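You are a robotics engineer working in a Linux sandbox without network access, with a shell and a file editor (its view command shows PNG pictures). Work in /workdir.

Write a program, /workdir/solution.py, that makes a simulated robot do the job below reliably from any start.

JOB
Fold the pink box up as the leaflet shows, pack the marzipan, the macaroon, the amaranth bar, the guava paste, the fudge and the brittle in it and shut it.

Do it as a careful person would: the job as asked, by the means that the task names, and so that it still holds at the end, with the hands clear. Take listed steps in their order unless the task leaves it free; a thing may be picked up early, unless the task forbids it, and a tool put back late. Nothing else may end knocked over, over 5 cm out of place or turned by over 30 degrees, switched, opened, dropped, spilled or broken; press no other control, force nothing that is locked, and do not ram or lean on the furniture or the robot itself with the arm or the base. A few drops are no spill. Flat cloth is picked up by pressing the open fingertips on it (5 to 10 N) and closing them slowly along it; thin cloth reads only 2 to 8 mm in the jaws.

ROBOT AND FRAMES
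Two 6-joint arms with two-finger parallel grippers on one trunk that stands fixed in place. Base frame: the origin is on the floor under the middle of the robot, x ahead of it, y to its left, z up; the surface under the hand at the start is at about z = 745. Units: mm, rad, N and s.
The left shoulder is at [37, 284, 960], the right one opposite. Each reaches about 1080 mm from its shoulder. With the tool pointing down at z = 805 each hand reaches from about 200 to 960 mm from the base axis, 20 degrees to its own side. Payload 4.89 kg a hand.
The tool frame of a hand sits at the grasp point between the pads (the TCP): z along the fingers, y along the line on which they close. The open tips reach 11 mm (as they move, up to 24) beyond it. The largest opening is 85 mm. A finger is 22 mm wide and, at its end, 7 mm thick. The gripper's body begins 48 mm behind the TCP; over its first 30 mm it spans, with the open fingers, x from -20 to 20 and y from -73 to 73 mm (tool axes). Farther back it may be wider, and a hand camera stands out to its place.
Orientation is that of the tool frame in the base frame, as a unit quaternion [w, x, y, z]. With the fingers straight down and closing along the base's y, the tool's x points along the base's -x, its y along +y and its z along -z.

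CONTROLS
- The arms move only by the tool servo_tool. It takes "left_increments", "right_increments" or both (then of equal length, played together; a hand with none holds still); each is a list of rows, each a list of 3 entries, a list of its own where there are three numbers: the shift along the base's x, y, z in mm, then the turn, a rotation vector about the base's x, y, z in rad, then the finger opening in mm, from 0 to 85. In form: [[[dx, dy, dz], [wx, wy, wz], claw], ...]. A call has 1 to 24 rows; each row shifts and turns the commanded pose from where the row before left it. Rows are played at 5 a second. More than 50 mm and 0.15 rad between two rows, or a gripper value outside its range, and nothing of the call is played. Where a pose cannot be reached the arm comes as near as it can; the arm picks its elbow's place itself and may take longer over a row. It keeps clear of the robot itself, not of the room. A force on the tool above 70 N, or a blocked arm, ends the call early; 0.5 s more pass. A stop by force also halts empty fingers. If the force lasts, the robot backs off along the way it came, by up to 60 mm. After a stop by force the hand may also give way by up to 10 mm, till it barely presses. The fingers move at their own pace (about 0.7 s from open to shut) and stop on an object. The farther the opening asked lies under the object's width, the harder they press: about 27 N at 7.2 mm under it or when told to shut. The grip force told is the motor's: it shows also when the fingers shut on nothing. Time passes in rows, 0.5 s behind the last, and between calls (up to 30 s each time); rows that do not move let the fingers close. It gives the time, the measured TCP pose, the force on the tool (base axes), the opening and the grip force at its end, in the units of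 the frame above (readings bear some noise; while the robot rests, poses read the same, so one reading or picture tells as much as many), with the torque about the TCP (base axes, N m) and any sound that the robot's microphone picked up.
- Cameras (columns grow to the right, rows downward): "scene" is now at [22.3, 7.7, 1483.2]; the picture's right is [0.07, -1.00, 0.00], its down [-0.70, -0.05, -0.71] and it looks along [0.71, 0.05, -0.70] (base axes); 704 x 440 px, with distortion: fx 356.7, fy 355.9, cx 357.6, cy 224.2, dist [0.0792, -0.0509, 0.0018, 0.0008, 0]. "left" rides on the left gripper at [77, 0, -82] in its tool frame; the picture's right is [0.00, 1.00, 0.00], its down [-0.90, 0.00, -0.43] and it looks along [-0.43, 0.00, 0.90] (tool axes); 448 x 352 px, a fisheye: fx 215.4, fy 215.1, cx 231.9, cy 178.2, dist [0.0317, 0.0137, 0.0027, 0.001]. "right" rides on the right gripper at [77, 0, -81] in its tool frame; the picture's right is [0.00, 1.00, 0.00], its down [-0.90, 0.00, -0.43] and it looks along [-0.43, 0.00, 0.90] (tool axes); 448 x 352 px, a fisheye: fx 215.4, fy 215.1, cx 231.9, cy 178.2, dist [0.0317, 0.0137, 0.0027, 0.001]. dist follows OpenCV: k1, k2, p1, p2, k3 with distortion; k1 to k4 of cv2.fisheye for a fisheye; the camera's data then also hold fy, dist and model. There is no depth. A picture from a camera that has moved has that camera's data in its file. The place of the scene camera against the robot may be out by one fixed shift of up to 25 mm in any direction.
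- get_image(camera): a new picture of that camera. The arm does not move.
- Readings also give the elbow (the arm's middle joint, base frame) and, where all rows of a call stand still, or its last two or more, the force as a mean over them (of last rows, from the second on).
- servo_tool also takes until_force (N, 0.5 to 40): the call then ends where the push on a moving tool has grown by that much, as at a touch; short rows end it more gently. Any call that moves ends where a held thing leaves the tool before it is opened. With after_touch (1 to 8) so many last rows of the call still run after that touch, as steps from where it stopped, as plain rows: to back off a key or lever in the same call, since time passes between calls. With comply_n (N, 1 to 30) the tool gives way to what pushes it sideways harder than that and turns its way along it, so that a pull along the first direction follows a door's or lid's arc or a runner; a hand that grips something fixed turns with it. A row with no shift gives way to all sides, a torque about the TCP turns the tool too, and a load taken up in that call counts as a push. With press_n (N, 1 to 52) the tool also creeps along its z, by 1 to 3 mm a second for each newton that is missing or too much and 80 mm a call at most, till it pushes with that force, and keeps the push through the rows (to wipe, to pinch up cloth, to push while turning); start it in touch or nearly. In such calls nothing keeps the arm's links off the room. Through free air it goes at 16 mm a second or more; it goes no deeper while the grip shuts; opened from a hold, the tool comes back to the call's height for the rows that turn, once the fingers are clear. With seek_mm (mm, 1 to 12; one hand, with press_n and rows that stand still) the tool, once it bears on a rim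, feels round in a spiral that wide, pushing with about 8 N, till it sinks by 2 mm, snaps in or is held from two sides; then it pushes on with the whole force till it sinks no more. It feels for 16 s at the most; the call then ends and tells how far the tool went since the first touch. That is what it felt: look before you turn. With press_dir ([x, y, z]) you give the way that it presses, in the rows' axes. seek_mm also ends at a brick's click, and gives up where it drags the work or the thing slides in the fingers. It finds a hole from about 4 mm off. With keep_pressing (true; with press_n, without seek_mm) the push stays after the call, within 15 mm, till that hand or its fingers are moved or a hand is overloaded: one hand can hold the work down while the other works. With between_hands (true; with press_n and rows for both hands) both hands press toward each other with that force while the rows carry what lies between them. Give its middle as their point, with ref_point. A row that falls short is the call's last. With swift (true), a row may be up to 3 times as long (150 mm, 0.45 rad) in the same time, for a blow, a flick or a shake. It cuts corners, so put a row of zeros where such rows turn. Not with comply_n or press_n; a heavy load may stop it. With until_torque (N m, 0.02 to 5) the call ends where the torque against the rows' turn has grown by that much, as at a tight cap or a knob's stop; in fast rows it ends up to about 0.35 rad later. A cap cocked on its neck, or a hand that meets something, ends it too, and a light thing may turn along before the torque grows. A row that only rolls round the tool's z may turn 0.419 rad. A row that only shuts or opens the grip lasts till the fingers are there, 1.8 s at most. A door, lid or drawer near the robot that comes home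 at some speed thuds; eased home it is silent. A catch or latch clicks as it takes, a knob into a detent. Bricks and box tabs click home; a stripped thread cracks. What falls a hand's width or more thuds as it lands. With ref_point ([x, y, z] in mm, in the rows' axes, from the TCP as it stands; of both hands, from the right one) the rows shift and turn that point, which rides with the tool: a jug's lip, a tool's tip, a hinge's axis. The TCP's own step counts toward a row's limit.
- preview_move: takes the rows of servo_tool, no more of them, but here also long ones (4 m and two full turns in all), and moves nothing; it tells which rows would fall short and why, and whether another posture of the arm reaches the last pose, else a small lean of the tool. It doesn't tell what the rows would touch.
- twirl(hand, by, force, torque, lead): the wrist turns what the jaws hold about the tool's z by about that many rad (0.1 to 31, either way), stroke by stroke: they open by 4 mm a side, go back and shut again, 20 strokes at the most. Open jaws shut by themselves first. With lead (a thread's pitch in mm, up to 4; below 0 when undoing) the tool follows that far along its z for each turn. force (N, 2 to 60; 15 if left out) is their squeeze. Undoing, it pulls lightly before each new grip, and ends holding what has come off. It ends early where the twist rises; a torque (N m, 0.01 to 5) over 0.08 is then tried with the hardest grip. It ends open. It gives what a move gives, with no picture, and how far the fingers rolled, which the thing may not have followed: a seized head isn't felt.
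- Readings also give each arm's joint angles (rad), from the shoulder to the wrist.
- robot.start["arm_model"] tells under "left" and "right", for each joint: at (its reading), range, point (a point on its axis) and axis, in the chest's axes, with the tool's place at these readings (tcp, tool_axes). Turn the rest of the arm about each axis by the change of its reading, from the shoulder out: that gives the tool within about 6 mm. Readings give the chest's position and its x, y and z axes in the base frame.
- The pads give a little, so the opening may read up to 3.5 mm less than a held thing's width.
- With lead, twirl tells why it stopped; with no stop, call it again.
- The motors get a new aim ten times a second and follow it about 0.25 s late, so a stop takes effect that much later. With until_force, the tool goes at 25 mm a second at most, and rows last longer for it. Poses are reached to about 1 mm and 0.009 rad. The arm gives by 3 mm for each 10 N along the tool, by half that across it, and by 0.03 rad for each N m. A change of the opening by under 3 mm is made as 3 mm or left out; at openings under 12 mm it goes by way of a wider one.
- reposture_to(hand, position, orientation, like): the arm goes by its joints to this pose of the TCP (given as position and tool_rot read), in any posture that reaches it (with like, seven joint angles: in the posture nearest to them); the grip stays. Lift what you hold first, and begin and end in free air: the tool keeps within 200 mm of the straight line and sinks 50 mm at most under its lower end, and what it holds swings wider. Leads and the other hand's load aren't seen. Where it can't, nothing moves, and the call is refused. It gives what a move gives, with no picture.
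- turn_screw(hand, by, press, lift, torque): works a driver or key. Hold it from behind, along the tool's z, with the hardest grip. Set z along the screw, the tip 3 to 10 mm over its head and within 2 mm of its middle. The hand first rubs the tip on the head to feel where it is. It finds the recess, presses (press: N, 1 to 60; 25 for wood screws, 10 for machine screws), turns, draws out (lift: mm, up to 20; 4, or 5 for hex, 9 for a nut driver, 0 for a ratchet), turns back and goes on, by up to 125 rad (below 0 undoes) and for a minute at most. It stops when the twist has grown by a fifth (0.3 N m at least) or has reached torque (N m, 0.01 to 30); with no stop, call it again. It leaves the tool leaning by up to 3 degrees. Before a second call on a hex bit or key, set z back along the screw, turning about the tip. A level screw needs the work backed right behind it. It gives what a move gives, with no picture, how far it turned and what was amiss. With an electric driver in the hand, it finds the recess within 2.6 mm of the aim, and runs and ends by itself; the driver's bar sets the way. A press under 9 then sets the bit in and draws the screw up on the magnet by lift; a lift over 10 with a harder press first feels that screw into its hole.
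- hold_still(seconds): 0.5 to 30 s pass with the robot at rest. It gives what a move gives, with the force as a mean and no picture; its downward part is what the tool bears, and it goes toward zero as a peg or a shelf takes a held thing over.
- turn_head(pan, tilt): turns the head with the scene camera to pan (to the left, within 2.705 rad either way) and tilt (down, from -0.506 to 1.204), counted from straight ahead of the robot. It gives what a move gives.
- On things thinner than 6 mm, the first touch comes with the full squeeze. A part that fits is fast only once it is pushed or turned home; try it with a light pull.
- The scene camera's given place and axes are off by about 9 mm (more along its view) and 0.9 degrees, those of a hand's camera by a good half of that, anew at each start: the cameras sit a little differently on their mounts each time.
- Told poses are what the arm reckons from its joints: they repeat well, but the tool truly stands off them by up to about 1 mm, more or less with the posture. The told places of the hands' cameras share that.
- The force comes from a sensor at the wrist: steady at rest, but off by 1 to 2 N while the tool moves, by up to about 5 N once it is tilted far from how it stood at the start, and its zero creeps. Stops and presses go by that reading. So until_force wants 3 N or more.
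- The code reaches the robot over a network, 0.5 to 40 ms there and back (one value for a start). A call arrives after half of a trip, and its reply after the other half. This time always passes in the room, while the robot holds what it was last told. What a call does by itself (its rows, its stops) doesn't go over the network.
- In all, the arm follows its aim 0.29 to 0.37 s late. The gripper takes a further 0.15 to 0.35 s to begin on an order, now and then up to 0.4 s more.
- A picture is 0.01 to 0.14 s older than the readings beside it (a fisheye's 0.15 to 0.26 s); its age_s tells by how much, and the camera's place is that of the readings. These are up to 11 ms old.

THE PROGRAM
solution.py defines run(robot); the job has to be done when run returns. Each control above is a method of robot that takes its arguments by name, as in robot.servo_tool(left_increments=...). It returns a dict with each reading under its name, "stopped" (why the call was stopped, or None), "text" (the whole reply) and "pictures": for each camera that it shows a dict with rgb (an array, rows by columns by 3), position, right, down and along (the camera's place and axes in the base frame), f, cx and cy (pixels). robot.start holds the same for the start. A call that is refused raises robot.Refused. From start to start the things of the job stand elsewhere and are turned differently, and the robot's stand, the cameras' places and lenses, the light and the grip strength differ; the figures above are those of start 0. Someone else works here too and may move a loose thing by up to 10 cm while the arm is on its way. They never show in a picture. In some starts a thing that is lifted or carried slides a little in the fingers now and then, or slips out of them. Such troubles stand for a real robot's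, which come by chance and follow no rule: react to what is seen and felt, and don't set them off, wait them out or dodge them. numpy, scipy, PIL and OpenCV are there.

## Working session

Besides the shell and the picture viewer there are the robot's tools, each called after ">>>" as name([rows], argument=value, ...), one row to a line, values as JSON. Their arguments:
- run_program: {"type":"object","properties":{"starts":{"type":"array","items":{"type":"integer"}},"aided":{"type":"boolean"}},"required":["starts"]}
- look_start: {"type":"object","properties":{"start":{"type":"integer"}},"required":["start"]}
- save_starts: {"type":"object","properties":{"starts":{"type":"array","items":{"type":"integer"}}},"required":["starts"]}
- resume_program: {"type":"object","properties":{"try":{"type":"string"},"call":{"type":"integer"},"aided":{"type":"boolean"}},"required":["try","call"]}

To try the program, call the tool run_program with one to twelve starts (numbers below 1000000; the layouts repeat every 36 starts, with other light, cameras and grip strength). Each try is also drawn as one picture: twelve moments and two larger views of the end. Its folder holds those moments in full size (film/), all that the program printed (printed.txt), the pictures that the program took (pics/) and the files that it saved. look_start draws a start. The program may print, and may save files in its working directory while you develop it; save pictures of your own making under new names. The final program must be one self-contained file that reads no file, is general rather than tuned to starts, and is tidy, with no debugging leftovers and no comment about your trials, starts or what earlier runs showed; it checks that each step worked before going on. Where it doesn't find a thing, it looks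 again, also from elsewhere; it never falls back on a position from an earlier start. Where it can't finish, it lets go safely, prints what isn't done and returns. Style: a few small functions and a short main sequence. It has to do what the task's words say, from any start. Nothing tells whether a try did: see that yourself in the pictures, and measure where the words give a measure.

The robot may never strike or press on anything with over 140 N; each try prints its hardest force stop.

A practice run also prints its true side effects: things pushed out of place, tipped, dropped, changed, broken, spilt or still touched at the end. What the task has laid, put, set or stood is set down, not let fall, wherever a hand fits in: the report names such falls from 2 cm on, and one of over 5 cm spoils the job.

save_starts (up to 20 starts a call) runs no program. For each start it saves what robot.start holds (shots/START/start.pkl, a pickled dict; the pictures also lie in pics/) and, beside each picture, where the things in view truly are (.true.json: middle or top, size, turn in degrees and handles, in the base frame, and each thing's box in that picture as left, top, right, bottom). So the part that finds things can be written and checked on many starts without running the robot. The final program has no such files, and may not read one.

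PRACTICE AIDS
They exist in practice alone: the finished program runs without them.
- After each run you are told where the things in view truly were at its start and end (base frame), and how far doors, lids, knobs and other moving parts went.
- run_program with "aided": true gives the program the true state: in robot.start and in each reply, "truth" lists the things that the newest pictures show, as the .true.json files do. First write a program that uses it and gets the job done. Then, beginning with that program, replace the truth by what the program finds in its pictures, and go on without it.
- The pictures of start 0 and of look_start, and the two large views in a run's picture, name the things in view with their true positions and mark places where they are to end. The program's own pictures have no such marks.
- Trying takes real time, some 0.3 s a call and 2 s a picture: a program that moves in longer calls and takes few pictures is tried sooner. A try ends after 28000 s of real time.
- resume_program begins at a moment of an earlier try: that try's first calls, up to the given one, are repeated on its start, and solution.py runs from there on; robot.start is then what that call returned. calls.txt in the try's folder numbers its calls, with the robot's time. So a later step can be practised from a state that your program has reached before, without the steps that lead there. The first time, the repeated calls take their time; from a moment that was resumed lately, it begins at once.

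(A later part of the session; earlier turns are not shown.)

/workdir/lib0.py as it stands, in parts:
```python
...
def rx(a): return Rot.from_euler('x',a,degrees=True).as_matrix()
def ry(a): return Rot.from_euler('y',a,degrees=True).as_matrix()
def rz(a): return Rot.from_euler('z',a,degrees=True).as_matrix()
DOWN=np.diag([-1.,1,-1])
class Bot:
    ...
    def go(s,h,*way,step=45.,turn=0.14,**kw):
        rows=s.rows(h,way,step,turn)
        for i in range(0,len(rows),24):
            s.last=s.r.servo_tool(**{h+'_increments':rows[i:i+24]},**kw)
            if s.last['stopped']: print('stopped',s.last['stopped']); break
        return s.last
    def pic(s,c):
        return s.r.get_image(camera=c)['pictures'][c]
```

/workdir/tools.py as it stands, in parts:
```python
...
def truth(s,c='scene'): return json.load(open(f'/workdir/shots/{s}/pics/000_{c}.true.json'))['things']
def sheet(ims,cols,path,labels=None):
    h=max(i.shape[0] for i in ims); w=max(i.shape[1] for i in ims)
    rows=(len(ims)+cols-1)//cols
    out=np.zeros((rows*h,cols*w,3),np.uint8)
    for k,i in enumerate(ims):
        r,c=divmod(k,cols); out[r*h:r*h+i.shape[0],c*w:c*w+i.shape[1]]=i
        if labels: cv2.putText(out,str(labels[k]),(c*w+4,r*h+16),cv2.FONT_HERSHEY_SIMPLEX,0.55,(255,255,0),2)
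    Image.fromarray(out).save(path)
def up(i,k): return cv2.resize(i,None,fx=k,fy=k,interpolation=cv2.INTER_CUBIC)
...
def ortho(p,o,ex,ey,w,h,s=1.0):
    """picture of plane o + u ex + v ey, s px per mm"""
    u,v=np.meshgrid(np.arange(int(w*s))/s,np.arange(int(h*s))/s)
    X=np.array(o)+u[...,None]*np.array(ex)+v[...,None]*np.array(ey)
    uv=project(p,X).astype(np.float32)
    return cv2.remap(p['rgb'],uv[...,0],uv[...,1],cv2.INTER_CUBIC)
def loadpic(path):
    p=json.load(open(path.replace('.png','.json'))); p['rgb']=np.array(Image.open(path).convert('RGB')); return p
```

View /workdir/view/a.png

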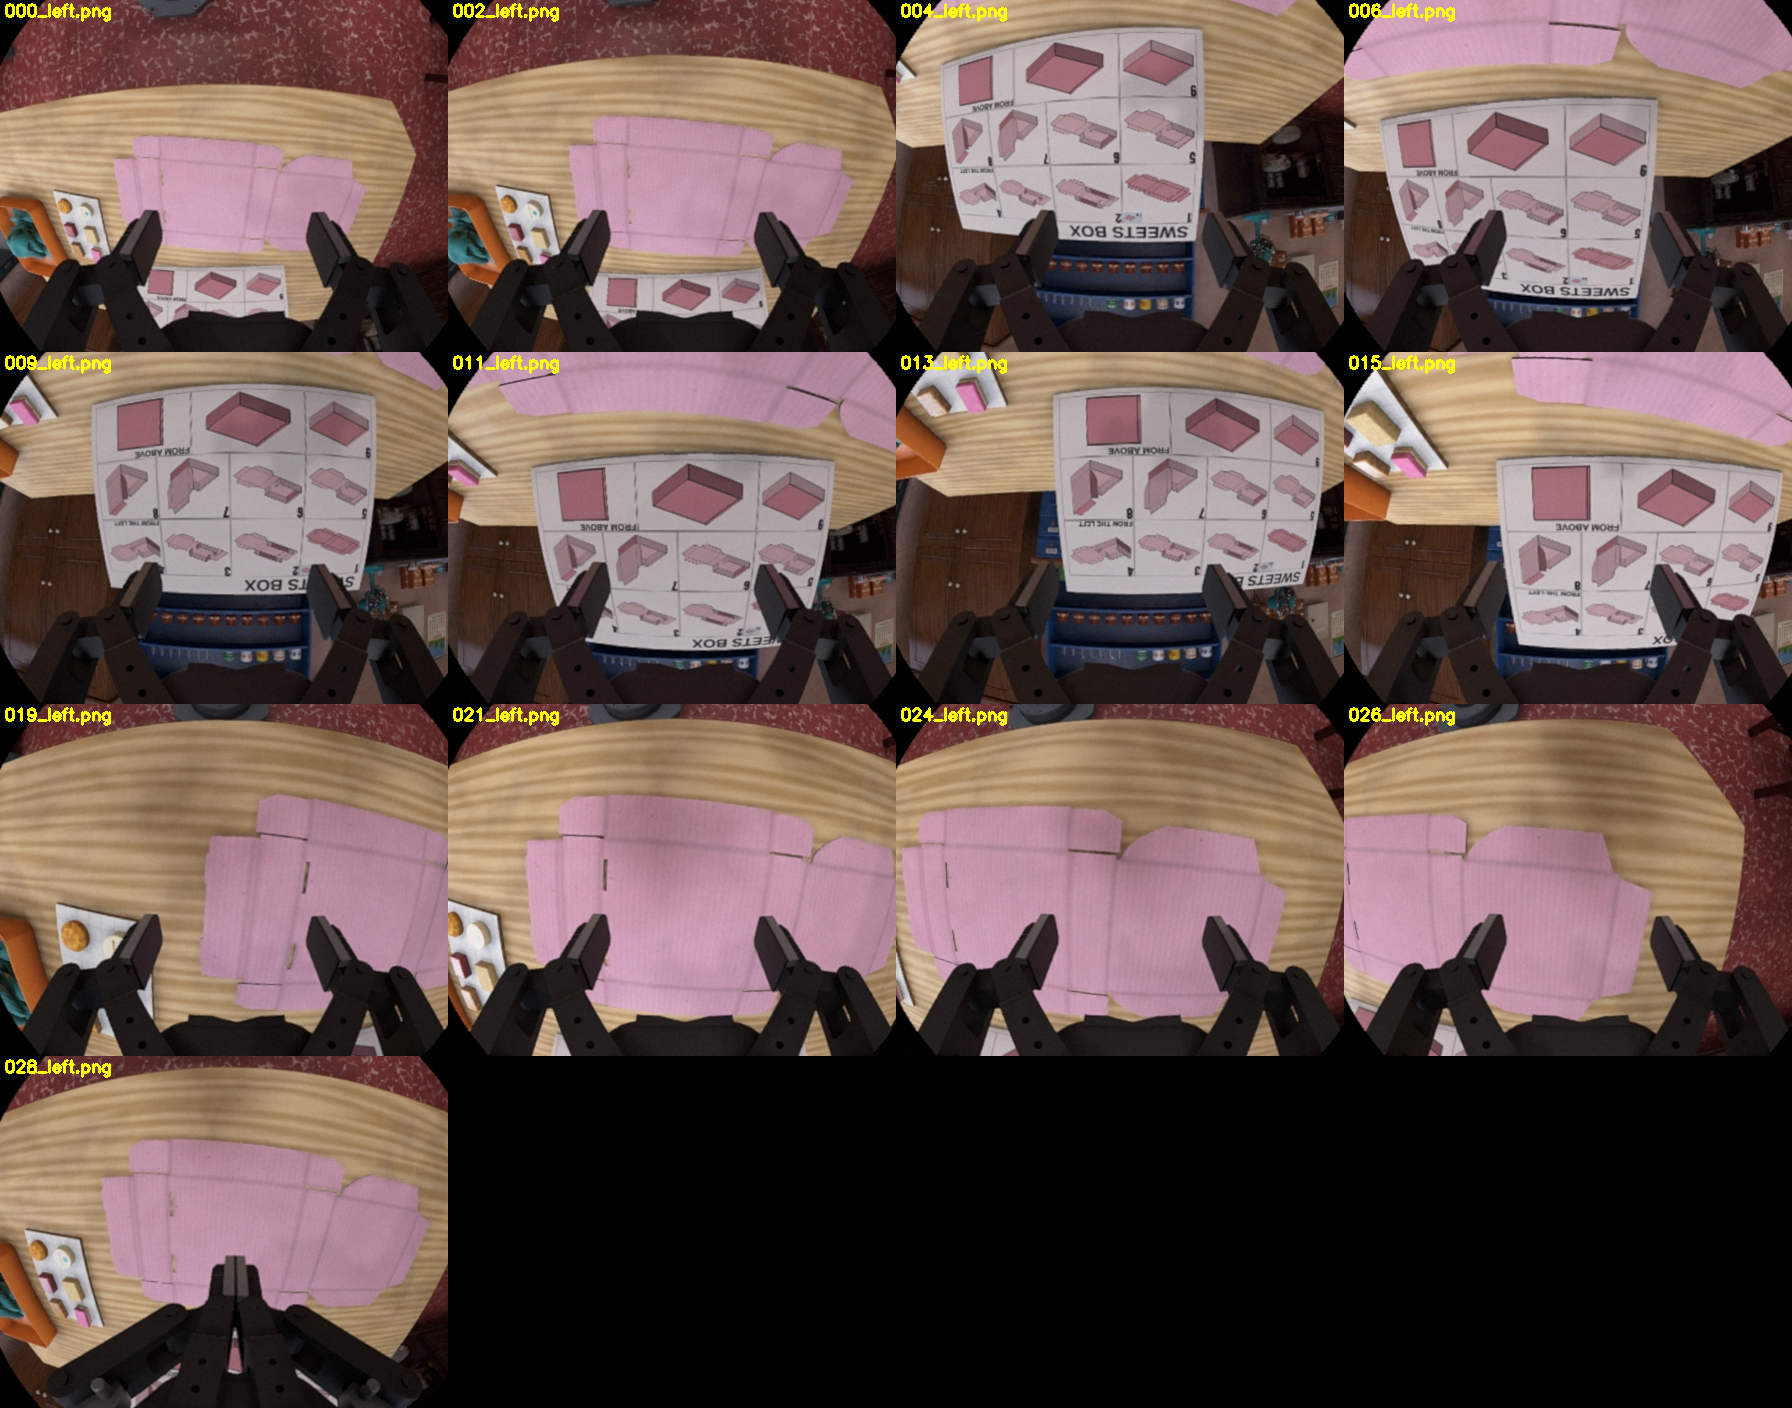

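View /workdir/runs/003_start3/film.png

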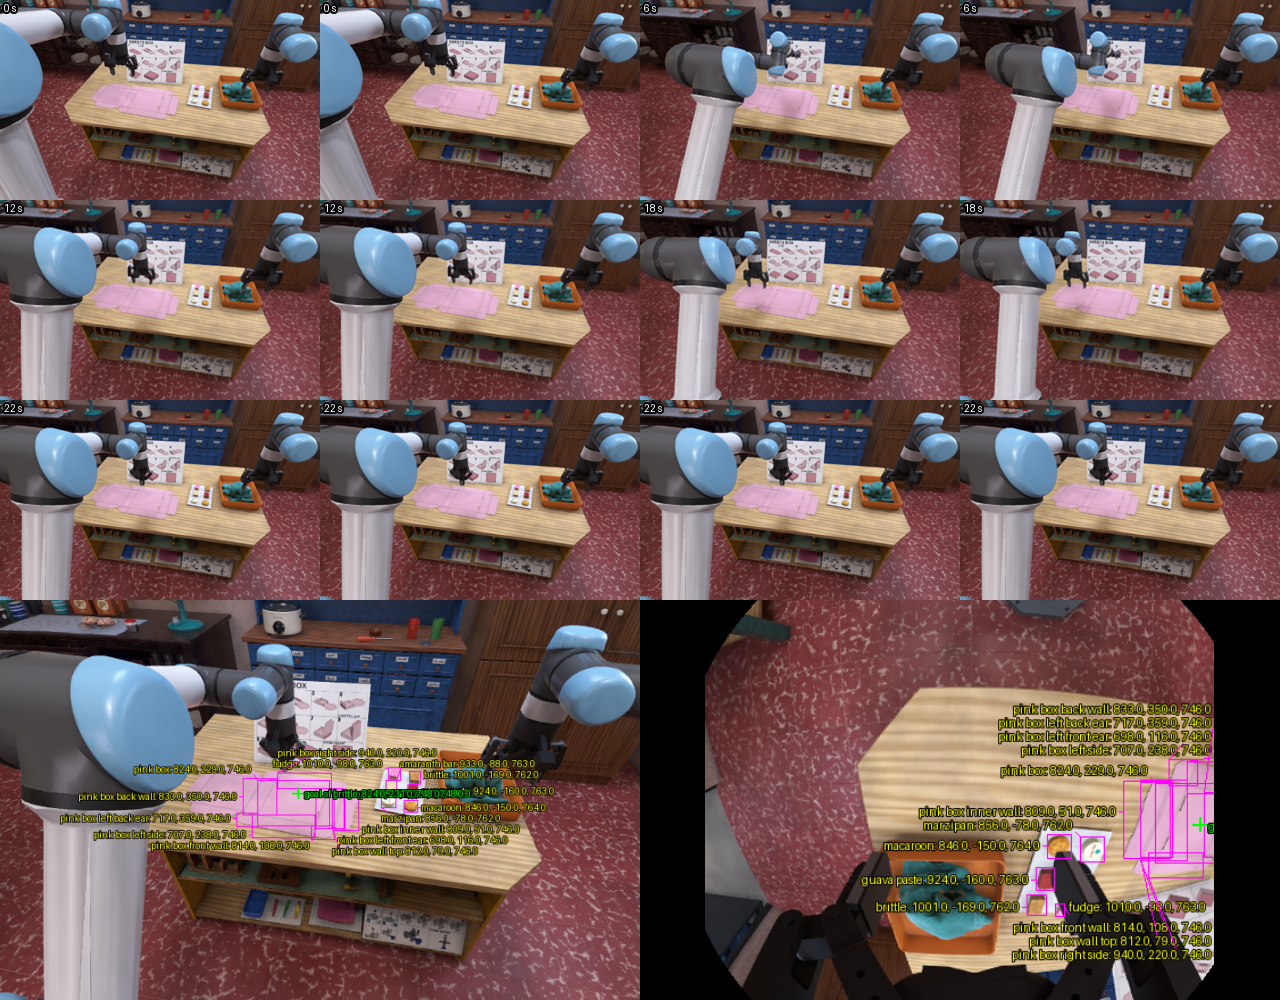

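```bash
cd /workdir; python3 -c "
from tools import *
d='runs/003_start3/pics/'
a=loadpic(d+'004_left.png')['rgb'][::-1,::-1][100:240,130:410]
b=loadpic(d+'013_left.png')['rgb'][::-1,::-1][100:240,20:300]
sheet([up(a,5),up(b,5)],1,'view/a.png')
import math
y=math.radians(-4.7); ex=np.array([math.cos(y),math.sin(y),0]); ey=np.array([-math.sin(y),math.cos(y),0]); c=np.array([823.6,229,748.])
ims=[]
for n in ['019','021','026']:
    p=loadpic(d+n+'_left.png')
    im=ortho(p,c+ey*-230-ex*160,ey,ex,620,320,2.0)
    im=np.clip((im.astype(float)-100)*2.0+60,0,255).astype(np.uint8)
    for v in range(-200,400,50): cv2.line(im,((v+230)*2,0),((v+230)*2,12),(0,0,255),1); cv2.putText(im,str(v),((v+230)*2,25),0,.4,(0,0,255))
    for v in range(-150,160,50): cv2.line(im,(0,(v+160)*2),(12,(v+160)*2),(0,0,255),1); cv2.putText(im,str(v),(12,(v+160)*2),0,.4,(0,0,255))
    ims.append(im)
sheet(ims,1,'view/b.png')
"
```

```text
(no output)
```

View /workdir/view/a.png

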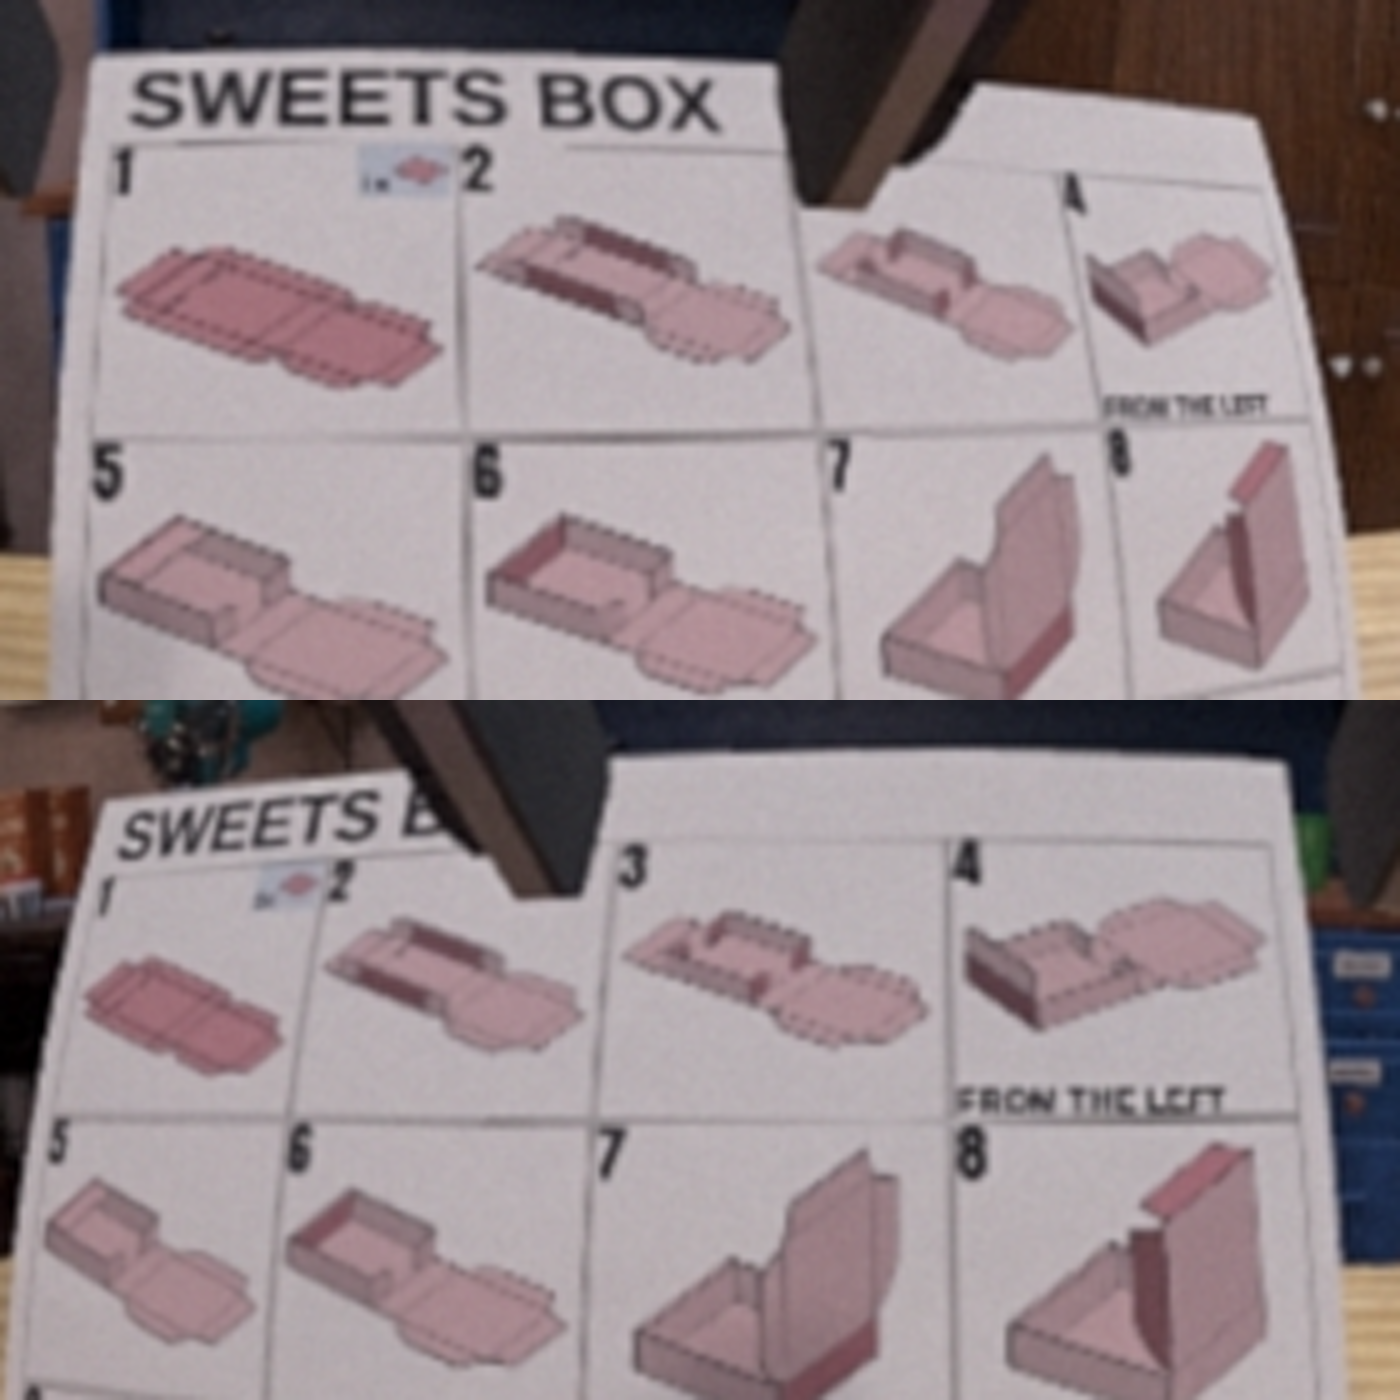

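View /workdir/view/b.png

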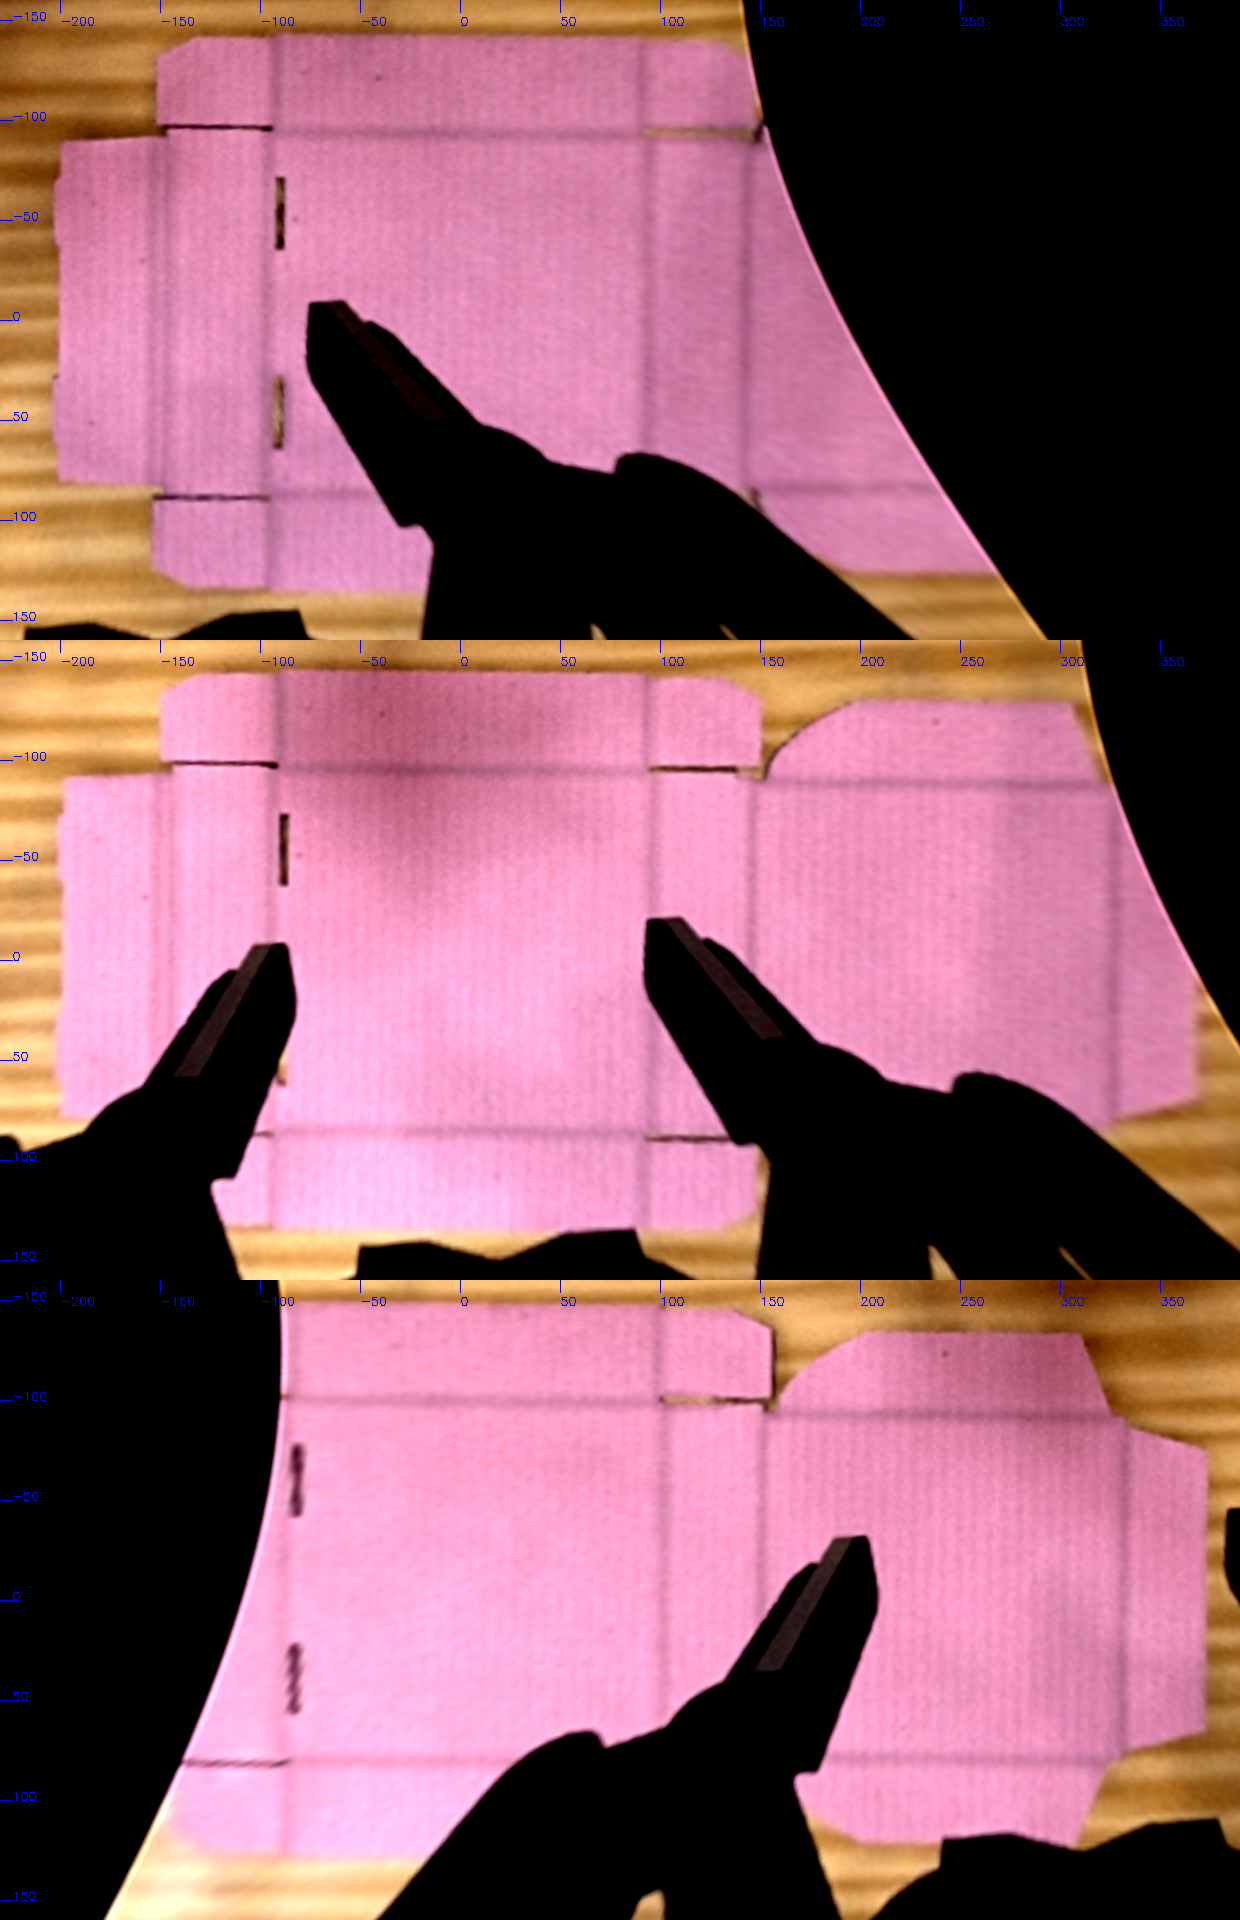

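```bash
cd /workdir; cat > geo.py <<'E'
from tools import *
import math
acc={}; S={}
for s in range(36):
    t={}
    for c in ['scene','left','right']:
        for x in truth(s,c): t[x['name']]=x
    b=t['pink box']; c0=np.array(b['centre'][:2])
    # refine yaw from far parts
    y=math.radians(b['yaw'])
    R=np.array([[math.cos(y),math.sin(y)],[-math.sin(y),math.cos(y)]])
    for n,x in t.items():
        if n.startswith('pink box '):
            for k in ('centre','pivot','handles','top'):
                if k in x:
                    v=np.array(x[k]).reshape(-1,3)[0]
                    acc.setdefault((n,k),[]).append(R@(v[:2]-c0))
    sw=['marzipan','macaroon','amaranth bar','guava paste','fudge','brittle']
    P=np.array([t[n]['centre'][:2] for n in sw])
    d=np.linalg.norm(P-[60,-420],axis=1); dl=np.linalg.norm(P-[60,420],axis=1)
    a=P[4]+P[5]-P[0]-P[1]; yb=math.degrees(math.atan2(a[1],a[0]))
    e=a/np.linalg.norm(a); Rb=np.array([e,[-e[1],e[0]]])
    print(s,c0,b['yaw'],'board',P.mean(0).round(),round(yb),'dmax',d.max().round(),'ymax',P[:,1].max(),[(round(t[n]['yaw']-yb+45)%90-45) for n in sw],((P-P.mean(0))@Rb.T).round().tolist() if s<3 else '', t.get('sweets board',{}).get('centre'),[t[n]['size'] for n in sw] if s<3 else '')
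for k,v in acc.items(): print(k,np.mean(v,0).round(1),np.std(v,0).round(1),len(v))
E
python3 geo.py
```

```text
0 [745. 204.] -7.0 board [ 794. -121.] 6 dmax 878.0 ymax -77.0 [4, -3, 6, 4, -3, 6] [[-78.0, 36.0], [-78.0, -36.0], [0.0, 36.0], [0.0, -36.0], [78.0, 36.0], [78.0, -36.0]] None [[43.0, 43.0, 17.0], [43.0, 43.0, 20.0], [50.0, 34.0, 18.0], [42.0, 32.0, 19.0], [52.0, 28.0, 19.0], [50.0, 32.0, 17.0]]
1 [820. 251.] 11.0 board [ 762. -120.] 160 dmax 846.0 ymax -60.0 [4, -3, 6, 4, -3, 6] [[-78.0, 36.0], [-79.0, -36.0], [-0.0, 36.0], [0.0, -36.0], [79.0, 36.0], [78.0, -36.0]] [762.0, -120.0, 749.0] [[43.0, 43.0, 17.0], [43.0, 43.0, 20.0], [50.0, 34.0, 18.0], [42.0, 32.0, 19.0], [52.0, 28.0, 19.0], [50.0, 32.0, 17.0]]
2 [844. 224.] 16.0 board [ 804. -162.] -115 dmax 868.0 ymax -76.0 [4, -3, 6, 4, -3, 6] [[-78.0, 36.0], [-78.0, -36.0], [-1.0, 36.0], [1.0, -36.0], [78.0, 36.0], [78.0, -36.0]] [804.0, -162.0, 749.0] [[43.0, 43.0, 17.0], [43.0, 43.0, 20.0], [50.0, 34.0, 18.0], [42.0, 32.0, 19.0], [52.0, 28.0, 19.0], [50.0, 32.0, 17.0]]
3 [824. 229.] -5.0 board [ 928. -124.] -7 dmax 1003.0 ymax -78.0 [4, -3, 6, 4, -3, 6]  None 
4 [794. 209.] -13.0 board [ 790. -118.] -10 dmax 875.0 ymax -69.0 [4, -3, 6, 4, -3, 6]  [790.0, -118.0, 749.0] 
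5 [730. 310.] -28.0 board [921. -21.] 6 dmax 1035.0 ymax 23.0 [4, -3, 6, 4, -3, 6]  None 
6 [822. 276.] -9.0 board [ 751. -111.] 179 dmax 843.0 ymax -73.0 [3, -4, 5, 3, -4, 5]  [751.0, -111.0, 749.0] 
7 [824. 221.] -17.0 board [ 879. -143.] -5 dmax 951.0 ymax -101.0 [4, -3, 6, 4, -3, 6]  None 
8 [821. 225.] 4.0 board [ 878. -106.] -2 dmax 962.0 ymax -67.0 [4, -3, 6, 4, -3, 6]  None 
9 [838. 219.] -17.0 board [ 825. -134.] 9 dmax 900.0 ymax -86.0 [4, -3, 6, 4, -3, 6]  None 
10 [782. 226.] -12.0 board [ 843. -131.] -178 dmax 920.0 ymax -92.0 [4, -3, 6, 4, -3, 6]  None 
11 [752. 199.] -8.0 board [ 825. -122.] -3 dmax 906.0 ymax -82.0 [4, -3, 6, 4, -3, 6]  None 
12 [744. 268.] -31.0 board [ 708. -155.] -87 dmax 763.0 ymax -75.0 [4, -3, 6, 4, -3, 6]  None 
13 [774. 250.] 1.0 board [ 851. -144.] -3 dmax 924.0 ymax -104.0 [4, -3, 6, 4, -3, 6]  [851.0, -144.0, 749.0] 
14 [779. 206.] -3.0 board [ 709. -132.] 170 dmax 795.0 ymax -83.0 [4, -3, 6, 4, -3, 6]  [709.0, -133.0, 749.0] 
15 [778. 322.] -18.0 board [ 706. -104.] -70 dmax 767.0 ymax -18.0 [4, -3, 6, 4, -3, 6]  [706.0, -103.0, 749.0] 
16 [792. 310.] -30.0 board [806. -31.] 8 dmax 927.0 ymax 16.0 [4, -3, 6, 4, -3, 6]  [806.0, -31.0, 749.0] 
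17 [739. 234.] 5.0 board [ 861. -193.] 6 dmax 916.0 ymax -149.0 [4, -3, 6, 4, -3, 6]  None 
18 [755. 228.] 5.0 board [ 864. -134.] 178 dmax 939.0 ymax -95.0 [4, -3, 6, 4, -3, 6]  None 
19 [835. 201.] -8.0 board [ 887. -104.] -5 dmax 971.0 ymax -61.0 [4, -3, 6, 4, -3, 6]  [887.0, -104.0, 749.0] 
20 [846. 344.] -17.0 board [736. -21.] 19 dmax 869.0 ymax 38.0 [3, -4, 5, 3, -4, 5]  [736.0, -21.0, 749.0] 
21 [859. 337.] 1.0 board [783. -60.] 97 dmax 870.0 ymax 22.0 [4, -3, 6, 4, -3, 6]  [783.0, -60.0, 749.0] 
22 [823. 247.] 7.0 board [ 848. -156.] -1 dmax 916.0 ymax -119.0 [4, -3, 6, 4, -3, 6]  None 
23 [792. 276.] 33.0 board [758. -72.] -171 dmax 865.0 ymax -25.0 [4, -3, 6, 4, -3, 6]  None 
24 [783. 212.] -10.0 board [ 863. -116.] -167 dmax 941.0 ymax -64.0 [3, -4, 5, 3, -4, 5]  [863.0, -116.0, 749.0] 
25 [814. 228.] 24.0 board [ 849. -143.] 10 dmax 919.0 ymax -94.0 [4, -3, 6, 4, -3, 6]  None 
26 [856. 157.] 24.0 board [ 845. -158.] 0 dmax 913.0 ymax -122.0 [4, -3, 6, 4, -3, 6]  [845.0, -158.0, 749.0] 
27 [810. 300.] 21.0 board [806. -87.] 168 dmax 902.0 ymax -35.0 [4, -3, 6, 4, -3, 6]  [807.0, -87.0, 749.0] 
28 [791. 246.] 11.0 board [ 754. -124.] -79 dmax 809.0 ymax -41.0 [3, -4, 5, 3, -4, 5]  None 
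29 [861. 243.] 6.0 board [ 753. -196.] 115 dmax 778.0 ymax -110.0 [5, -2, 7, 5, -2, 7]  [753.0, -196.0, 749.0] 
30 [789. 146.] -30.0 board [ 866. -184.] 6 dmax 923.0 ymax -141.0 [4, -3, 6, 4, -3, 6]  [866.0, -184.0, 749.0] 
31 [744. 196.] 28.0 board [ 944. -248.] -4 dmax 985.0 ymax -207.0 [5, -2, 7, 5, -2, 7]  None 
32 [861. 208.] 31.0 board [ 814. -134.] -166 dmax 889.0 ymax -80.0 [4, -3, 6, 4, -3, 6]  [814.0, -134.0, 749.0] 
33 [812. 199.] 3.0 board [ 790. -132.] -162 dmax 865.0 ymax -74.0 [4, -3, 6, 4, -3, 6]  [790.0, -133.0, 749.0] 
34 [800. 268.] 29.0 board [ 868. -130.] 16 dmax 939.0 ymax -74.0 [4, -3, 6, 4, -3, 6]  [868.0, -130.0, 749.0] 
35 [799. 336.] 9.0 board [828. -27.] 6 dmax 949.0 ymax 17.0 [4, -3, 6, 4, -3, 6]  None 
('pink box inside', 'top') [0.1 1.8] [0.4 0.4] 36
('pink box left side', 'centre') [-1.167e+02 -1.000e-01] [0.4 0.6] 36
('pink box left side', 'pivot') [-91.5  -0. ] [0.4 0.6] 36
('pink box left front ear', 'centre') [-116.4 -122.5] [0.7 0.6] 34
('pink box left front ear', 'pivot') [-117.2  -93.3] [0.6 0.6] 34
('pink box left front ear', 'handles') [-106.4 -145.2] [0.9 0.7] 34
('pink box front wall', 'centre') [ 1.000e-01 -1.217e+02] [0.7 0.4] 30
('pink box front wall', 'pivot') [  0.1 -96.6] [0.6 0.4] 30
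('pink box left back ear', 'centre') [-116.5  121.2] [0.8 0.7] 35
('pink box left back ear', 'pivot') [-117.2   93.2] [0.8 0.7] 35
('pink box left back ear', 'handles') [-106.4  142.7] [0.9 0.6] 35
('pink box wall top', 'centre') [  -0.  -150.2] [0.9 0.4] 20
('pink box wall top', 'pivot') [-1.000e-01 -1.468e+02] [0.9 0.4] 20
('pink box inner wall', 'centre') [   0. -178.] [1.  0.4] 20
('pink box inner wall', 'pivot') [   0.  -153.4] [0.9 0.3] 20
('pink box inner wall', 'handles') [  -0.  -194.7] [1.1 0.5] 20
('pink box back wall', 'centre') [  0.  121.8] [0.9 0.3] 32
('pink box back wall', 'pivot') [-0.1 96.7] [0.7 0.4] 32
('pink box right side', 'centre') [116.6   0.4] [0.2 0.3] 3
('pink box right side', 'pivot') [91.2  0.6] [0.3 0.8] 3
('pink box left lid wing', 'centre') [-106.6  241.7] [1.4 0.7] 22
('pink box left lid wing', 'pivot') [-87.  238.3] [1.4 0.6] 22
('pink box left lid wing', 'handles') [-121.   253.1] [1.4 0.8] 22
('pink box lid', 'centre') [  0.  238.4] [1.8 0.4] 12
('pink box lid', 'pivot') [1.000e-01 1.467e+02] [1.1 0.3] 12
('pink box right back ear', 'centre') [116.8 121. ] [0.8 0.8] 4
('pink box right back ear', 'pivot') [117.4  93. ] [0.8 1. ] 4
('pink box right back ear', 'handles') [112.4 142.4] [1.2 0.8] 4
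('pink box right front ear', 'centre') [ 117.  -122.6] [0.8 0.8] 2
('pink box right front ear', 'pivot') [117.9 -93.1] [0.3 0.6] 2
('pink box right front ear', 'handles') [ 112.4 -144.9] [0.7 0.7] 2
('pink box right lid wing', 'centre') [106.4 241.6] [2.2 0.9] 2
('pink box right lid wing', 'pivot') [ 87.1 238.5] [1.9 0.6] 2
('pink box right lid wing', 'handles') [121.  253.3] [2.4 0.8] 2
('pink box lid flap', 'centre') [  2.8 350. ] [0.2 0.2] 2
('pink box lid flap', 'pivot') [  2.6 329.6] [0.4 0. ] 2
('pink box lid flap', 'handles') [  3.3 363.4] [0.3 0.2] 2
```

```bash
cd /workdir; cat >> lib0.py <<'E'
    def show(s,tag='',h=None):
        r=s.last; o=f"{tag} t={r['t']}"
        for k in ('left','right'):
            if h in (None,k): o+=f" | {k[0]} p={np.round(r[k+'_position'],1).tolist()} F={r[k+'_force']} g={r[k+'_finger_gap']}"
        o+=' '+angles(r)
        if r['stopped']: o+=' STOP '+str(r['stopped'])
        print(o)
def angles(r):
    o=''
    for t in r.get('truth',[]):
        if t['name']=='pink box': o+=f"box{t['centre']} y{t['yaw']} t{t['tilt']} "
    for t in r.get('truth',[]):
        if 'now' in t and abs(t['now'])>0.5: o+=f"{''.join(w[0] for w in t['name'].split()[2:]) if t['name']!='pink box lid' else 'lid'}={t['now']:.0f} "
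    return o
def boxframe(r):
    b=[t for t in r['truth'] if t['name']=='pink box'][0]
    return np.array([b['centre'][0],b['centre'][1],745.]),rz(b['yaw'])
E
cat lib0.py > solution.py; cat >> solution.py <<'E'
def run(robot):
    b=Bot(robot)
    o,B=boxframe(robot.start)
    for g in (85,60,40,20,0):
        b.go('right',([620,-250,790],DOWN,g),([620,-250,775],DOWN,g),([620,-250,775],DOWN,g))
        r=b.go('right',([620,-250,750],DOWN,g),step=2,until_force=5); b.show(f'touch {g}','right')
        b.last=robot.hold_still(seconds=0.5); b.show('still','right')
    print(r['text'])
    for i in range(3):
        b.last=robot.servo_tool(right_increments=[[[0,0,-1],[0,0,0],0]]+[[[0,0,0],[0,0,0],0]]*3); b.show('dz-1','right')
    for i in range(2):
        b.last=robot.servo_tool(right_increments=[[[0,0,0],[0,0,0],0]]*3); b.show('zero','right')
    for i in range(3):
        b.last=robot.servo_tool(right_increments=[[[1,0,0],[0,0,0],0]]+[[[0,0,0],[0,0,0],0]]*3); b.show('dx1','right')
    for i in range(6):
        b.last=robot.servo_tool(right_increments=[[[0,0,1],[0,0,0],0]]+[[[0,0,0],[0,0,0],0]]*3); b.show('dz1','right')
    b.go('right',([620,-250,800],DOWN,0))
    for R,n in ((rx(20)@DOWN,'rx20'),(rx(40)@DOWN,'rx40'),(ry(-20)@DOWN,'ry-20'),(ry(-40)@DOWN,'ry-40')):
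        b.go('right',([620,-250,800],R,0),([620,-250,778],R,0)); b.last=robot.hold_still(seconds=0.5); b.show('air','right')
        r=b.go('right',([620,-250,750],R,0),step=2,until_force=5); b.last=robot.hold_still(seconds=0.5); b.show(n,'right')
        b.go('right',([620,-250,800],R,0))
    # look at the right gripper from the left camera
    b.go('right',([600,0,900],rz(0)@DOWN,0))
    b.go('left',([600,130,900],rx(-90)@rz(-90)@DOWN,85)); b.show('look'); b.pic('left')
    b.go('right',([600,0,900],rz(90)@DOWN,0)); b.pic('left');b.pic('scene')
    b.go('right',([600,0,900],rz(90)@DOWN,85),(None,None),(None,None)); b.pic('left')
E
```

```text
(no output)
```

>>> run_program(starts=[0], aided=true)

```text
start 0: the program ran to its end; ended at 84 s after 58 calls; force stops 0; side effects: none; picture: runs/004_start0/film.png
truly, at the start (base frame, mm): pink box middle [745.0, 204.0, 746.0], turned -7.0 degrees; marzipan middle [713.0, -93.0, 762.0], turned 10.0 degrees; pink box inside top [746.0, 206.0, 748.0], turned -7.0 degrees; macaroon middle [720.0, -164.0, 764.0], turned 3.0 degrees; amaranth bar middle [791.0, -85.0, 763.0], turned 12.0 degrees; guava paste middle [798.0, -157.0, 763.0], turned 10.0 degrees; fudge middle [868.0, -77.0, 763.0], turned 3.0 degrees; brittle middle [875.0, -149.0, 762.0], turned 12.0 degrees; pink box left side middle [630.0, 218.0, 746.0], turned to 0.0 degrees (shut 90.0, open 0.0); pink box left front ear middle [615.0, 96.0, 746.0], turned to -0.0 degrees (shut 90.0, open 0.0); pink box front wall middle [731.0, 83.0, 746.0], turned to -0.0 degrees (shut 90.0, open 0.0); pink box left back ear middle [644.0, 338.0, 746.0], turned to 0.0 degrees (shut 90.0, open 0.0); pink box wall top middle [728.0,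 55.0, 746.0], turned to -0.0 degrees (shut 90.0, open 0.0); pink box inner wall middle [724.0, 27.0, 746.0], turned to 0.0 degrees (shut 90.0, open 0.0); pink box back wall middle [760.0, 325.0, 746.0], turned to -0.0 degrees (shut 90.0, open 0.0); pink box right side middle [861.0, 190.0, 746.0], turned to 0.0 degrees (shut 90.0, open 0.0)
truly, at the end (base frame, mm): pink box middle [745.0, 204.0, 746.0], turned -7.0 degrees; marzipan middle [713.0, -93.0, 762.0], turned 10.0 degrees; pink box inside top [746.0, 206.0, 748.0], turned -7.0 degrees; macaroon middle [720.0, -164.0, 764.0], turned 3.0 degrees; amaranth bar middle [791.0, -85.0, 763.0], turned 12.0 degrees; guava paste middle [798.0, -157.0, 763.0], turned 10.0 degrees; fudge middle [868.0, -77.0, 763.0], turned 3.0 degrees; brittle middle [875.0, -149.0, 762.0], turned 12.0 degrees; pink box left front ear middle [615.0, 96.0, 746.0], turned to -0.0 degrees (shut 90.0, open 0.0); pink box left side middle [630.0, 218.0, 746.0], turned to 0.0 degrees (shut 90.0, open 0.0); pink box inner wall middle [724.0, 27.0, 746.0], turned to 0.0 degrees (shut 90.0, open 0.0); pink box wall top middle [728.0, 55.0, 746.0], turned to -0.0 degrees (shut 90.0, open 0.0); pink box front wall middle [731.0, 83.0, 746.0], turned to -0.0 degrees (shut 90.0, open 0.0); pink box left back ear middle [644.0, 338.0, 746.0], turned to 0.0 degrees (shut 90.0, open 0.0); sweets board middle [794.0, -121.0, 749.0], turned -84.0 degrees; pink box back wall middle [760.0, 325.0, 746.0], turned to -0.0 degrees (shut 90.0, open 0.0)
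truly, parts that move: pink box left side turns from 90 (shut) to 0 (open) degrees: 0 at the start, 0 to 0 on the way, 0 at the end; pink box left front ear turns from 90 (shut) to 0 (open) degrees: -0 at the start, -0 to -0 on the way, -0 at the end; pink box front wall turns from 90 (shut) to 0 (open) degrees: -0 at the start, -0 to -0 on the way, -0 at the end; pink box left back ear turns from 90 (shut) to 0 (open) degrees: 0 at the start, 0 to 0 on the way, 0 at the end; pink box wall top turns from 90 (shut) to 0 (open) degrees: -0 at the start, -0 to -0 on the way, -0 at the end; pink box inner wall turns from 90 (shut) to 0 (open) degrees: 0 at the start, 0 to 0 on the way, 0 at the end; pink box back wall turns from 90 (shut) to 0 (open) degrees: -0 at the start, -0 to -0 on the way, -0 at the end; pink box right side turns from 90 (shut) to 0 (open) degrees: 0 at the start, 0 to 0 on the way, 0 at the end
.8, -0.4, 8.5] g=0.0 box[745.0, 204.0, 746.0] y-7.0 t0 
dx1 t=33.6 | r p=[621.0, -250.1, 769.1] F=[-5.1, -0.5, 8.2] g=0.0 box[745.0, 204.0, 746.0] y-7.0 t0 
dx1 t=35.1 | r p=[622.3, -249.8, 769.1] F=[-5.3, -0.5, 8.2] g=0.0 box[745.0, 204.0, 746.0] y-7.0 t0 
dz1 t=36.6 | r p=[622.8, -249.7, 769.1] F=[-3.5, -0.5, 5.3] g=0.0 box[745.0, 204.0, 746.0] y-7.0 t0 
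dz1 t=38.1 | r p=[622.8, -249.7, 769.1] F=[-1.5, 0.0, 2.8] g=0.0 box[745.0, 204.0, 746.0] y-7.0 t0 
dz1 t=39.6 | r p=[622.8, -249.7, 769.1] F=[-0.5, 0.2, 0.1] g=0.0 box[745.0, 204.0, 746.0] y-7.0 t0 
dz1 t=41.1 | r p=[622.8, -249.7, 770.2] F=[-0.3, 0.4, -0.1] g=0.0 box[745.0, 204.0, 746.0] y-7.0 t0 
dz1 t=42.6 | r p=[622.9, -249.9, 771.1] F=[-0.1, 0.1, -0.1] g=0.0 box[745.0, 204.0, 746.0] y-7.0 t0 
dz1 t=44.1 | r p=[623.1, -249.7, 772.0] F=[-0.3, 0.4, -0.2] g=0.0 box[745.0, 204.0, 746.0] y-7.0 t0 
air t=47.5 | r p=[619.6, -250.0, 779.0] F=[1.6, 1.2, 0.6] g=0.0 box[745.0, 204.0, 746.0] y-7.0 t0 
stopped stopped in row 8 (right hand): the force on the tool changed by as much as was asked; the commanded pose now lies on the row's line, as far along as the tool got
rx20 t=50.5 | r p=[619.6, -249.9, 769.0] F=[1.2, 1.7, 0.7] g=0.0 box[745.0, 204.0, 746.0] y-7.0 t0 
air t=54.0 | r p=[620.5, -249.9, 778.8] F=[2.6, 3.4, 1.0] g=0.0 box[745.0, 204.0, 746.0] y-7.0 t0 
stopped stopped in row 9 (right hand): the force on the tool changed by as much as was asked; the commanded pose now lies on the row's line, as far along as the tool got
rx40 t=57.3 | r p=[620.8, -249.9, 766.4] F=[2.5, 3.1, 2.0] g=0.0 box[745.0, 204.0, 746.0] y-7.0 t0 
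air t=61.4 | r p=[619.5, -250.3, 778.7] F=[0.5, -0.2, -0.2] g=0.0 box[745.0, 204.0, 746.0] y-7.0 t0 
stopped stopped in row 6 (right hand): the force on the tool changed by as much as was asked; the commanded pose now lies on the row's line, as far along as the tool got
ry-20 t=64.1 | r p=[619.5, -250.4, 771.2] F=[0.4, -0.3, 0.3] g=0.0 box[745.0, 204.0, 746.0] y-7.0 t0 
air t=67.5 | r p=[620.3, -250.4, 777.3] F=[1.3, -0.4, -0.3] g=0.0 box[745.0, 204.0, 746.0] y-7.0 t0 
stopped stopped in row 7 (right hand): the force on the tool changed by as much as was asked; the commanded pose now lies on the row's line, as far along as the tool got
ry-40 t=70.4 | r p=[620.0, -250.5, 770.5] F=[1.4, -1.0, 0.0] g=0.0 box[745.0, 204.0, 746.0] y-7.0 t0 
look t=78.3 | l p=[600.8, 129.5, 900.5] F=[0.4, -0.1, -6.0] g=85.3 | r p=[600.7, -0.1, 900.1] F=[-0.3, 0.6, 0.0] g=0.0 box[745.0, 204.0, 746.0] y-7.0 t0
```

```bash
cd /workdir; grep -v -E '^(left|right|chest|head)' runs/004_start0/printed.txt | sed 's/box\[.*//' | cut -c1-170 | head -28; python3 -c "
from tools import *
import glob
f=sorted(glob.glob('runs/004_start0/pics/*.png'))[3:]
sheet([up(np.array(Image.open(x).convert('RGB')),1.5)[:528,:672] for x in f if 'left' in x],3,'view/a.png')"
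```

```text
stopped stopped in row 12 (right hand): the force on the tool changed by as much as was asked; the commanded pose now lies on the row's line, as far along as the tool got
touch 85 t=5.4 | r p=[620.2, -249.5, 756.2] F=[0.3, 0.1, 0.5] g=85.3 
still t=6.4 | r p=[620.2, -249.5, 756.2] F=[0.0, -0.1, 0.2] g=85.3 
stopped stopped in row 9 (right hand): the force on the tool changed by as much as was asked; the commanded pose now lies on the row's line, as far along as the tool got
touch 60 t=9.9 | r p=[620.4, -249.9, 764.1] F=[-0.3, 1.0, 1.3] g=60.5 
still t=10.9 | r p=[620.3, -249.9, 764.1] F=[-0.4, 0.6, 0.5] g=60.5 
stopped stopped in row 6 (right hand): the force on the tool changed by as much as was asked; the commanded pose now lies on the row's line, as far along as the tool got
touch 40 t=14.0 | r p=[619.9, -249.8, 767.6] F=[0.0, 0.3, 0.3] g=40.5 
still t=15.0 | r p=[619.9, -249.8, 767.6] F=[-0.4, 0.3, 0.5] g=40.5 
stopped stopped in row 5 (right hand): the force on the tool changed by as much as was asked; the commanded pose now lies on the row's line, as far along as the tool got
touch 20 t=18.5 | r p=[620.0, -250.4, 769.3] F=[-0.2, 0.0, 0.9] g=20.0 
still t=19.6 | r p=[620.0, -250.4, 769.3] F=[-0.2, -0.2, 0.1] g=20.0 
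stopped stopped in row 5 (right hand): the force on the tool changed by as much as was asked; the commanded pose now lies on the row's line, as far along as the tool got
touch 0 t=22.4 | r p=[620.1, -250.1, 769.1] F=[-0.1, 0.1, 1.4] g=0.0 
still t=23.4 | r p=[620.0, -250.1, 769.1] F=[-0.2, 0.4, 0.5] g=0.0 
t: 22.4
stopped in row 5 (right hand): the force on the tool changed by as much as was asked; the commanded pose now lies on the row's line, as far along as the tool got
dz-1 t=24.9 | r p=[620.0, -250.1, 769.1] F=[-0.7, -0.2, 3.1] g=0.0 
dz-1 t=26.4 | r p=[620.0, -250.1, 769.1] F=[-1.6, -0.1, 5.4] g=0.0 
dz-1 t=27.9 | r p=[620.0, -250.1, 769.0] F=[-2.3, -0.4, 7.7] g=0.0 
zero t=29.3 | r p=[620.0, -250.1, 769.0] F=[-2.3, -0.1, 8.0] g=0.0 
zero t=30.6 | r p=[620.0, -250.1, 769.0] F=[-2.5, -0.5, 7.8] g=0.0 
dx1 t=32.1 | r p=[620.1, -250.1, 769.1] F=[-4.8, -0.4, 8.5] g=0.0 
dx1 t=33.6 | r p=[621.0, -250.1, 769.1] F=[-5.1, -0.5, 8.2] g=0.0 
dx1 t=35.1 | r p=[622.3, -249.8, 769.1] F=[-5.3, -0.5, 8.2] g=0.0 
dz1 t=36.6 | r p=[622.8, -249.7, 769.1] F=[-3.5, -0.5, 5.3] g=0.0 
dz1 t=38.1 | r p=[622.8, -249.7, 769.1] F=[-1.5, 0.0, 2.8] g=0.0 
dz1 t=39.6 | r p=[622.8, -249.7, 769.1] F=[-0.5, 0.2, 0.1] g=0.0 
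```

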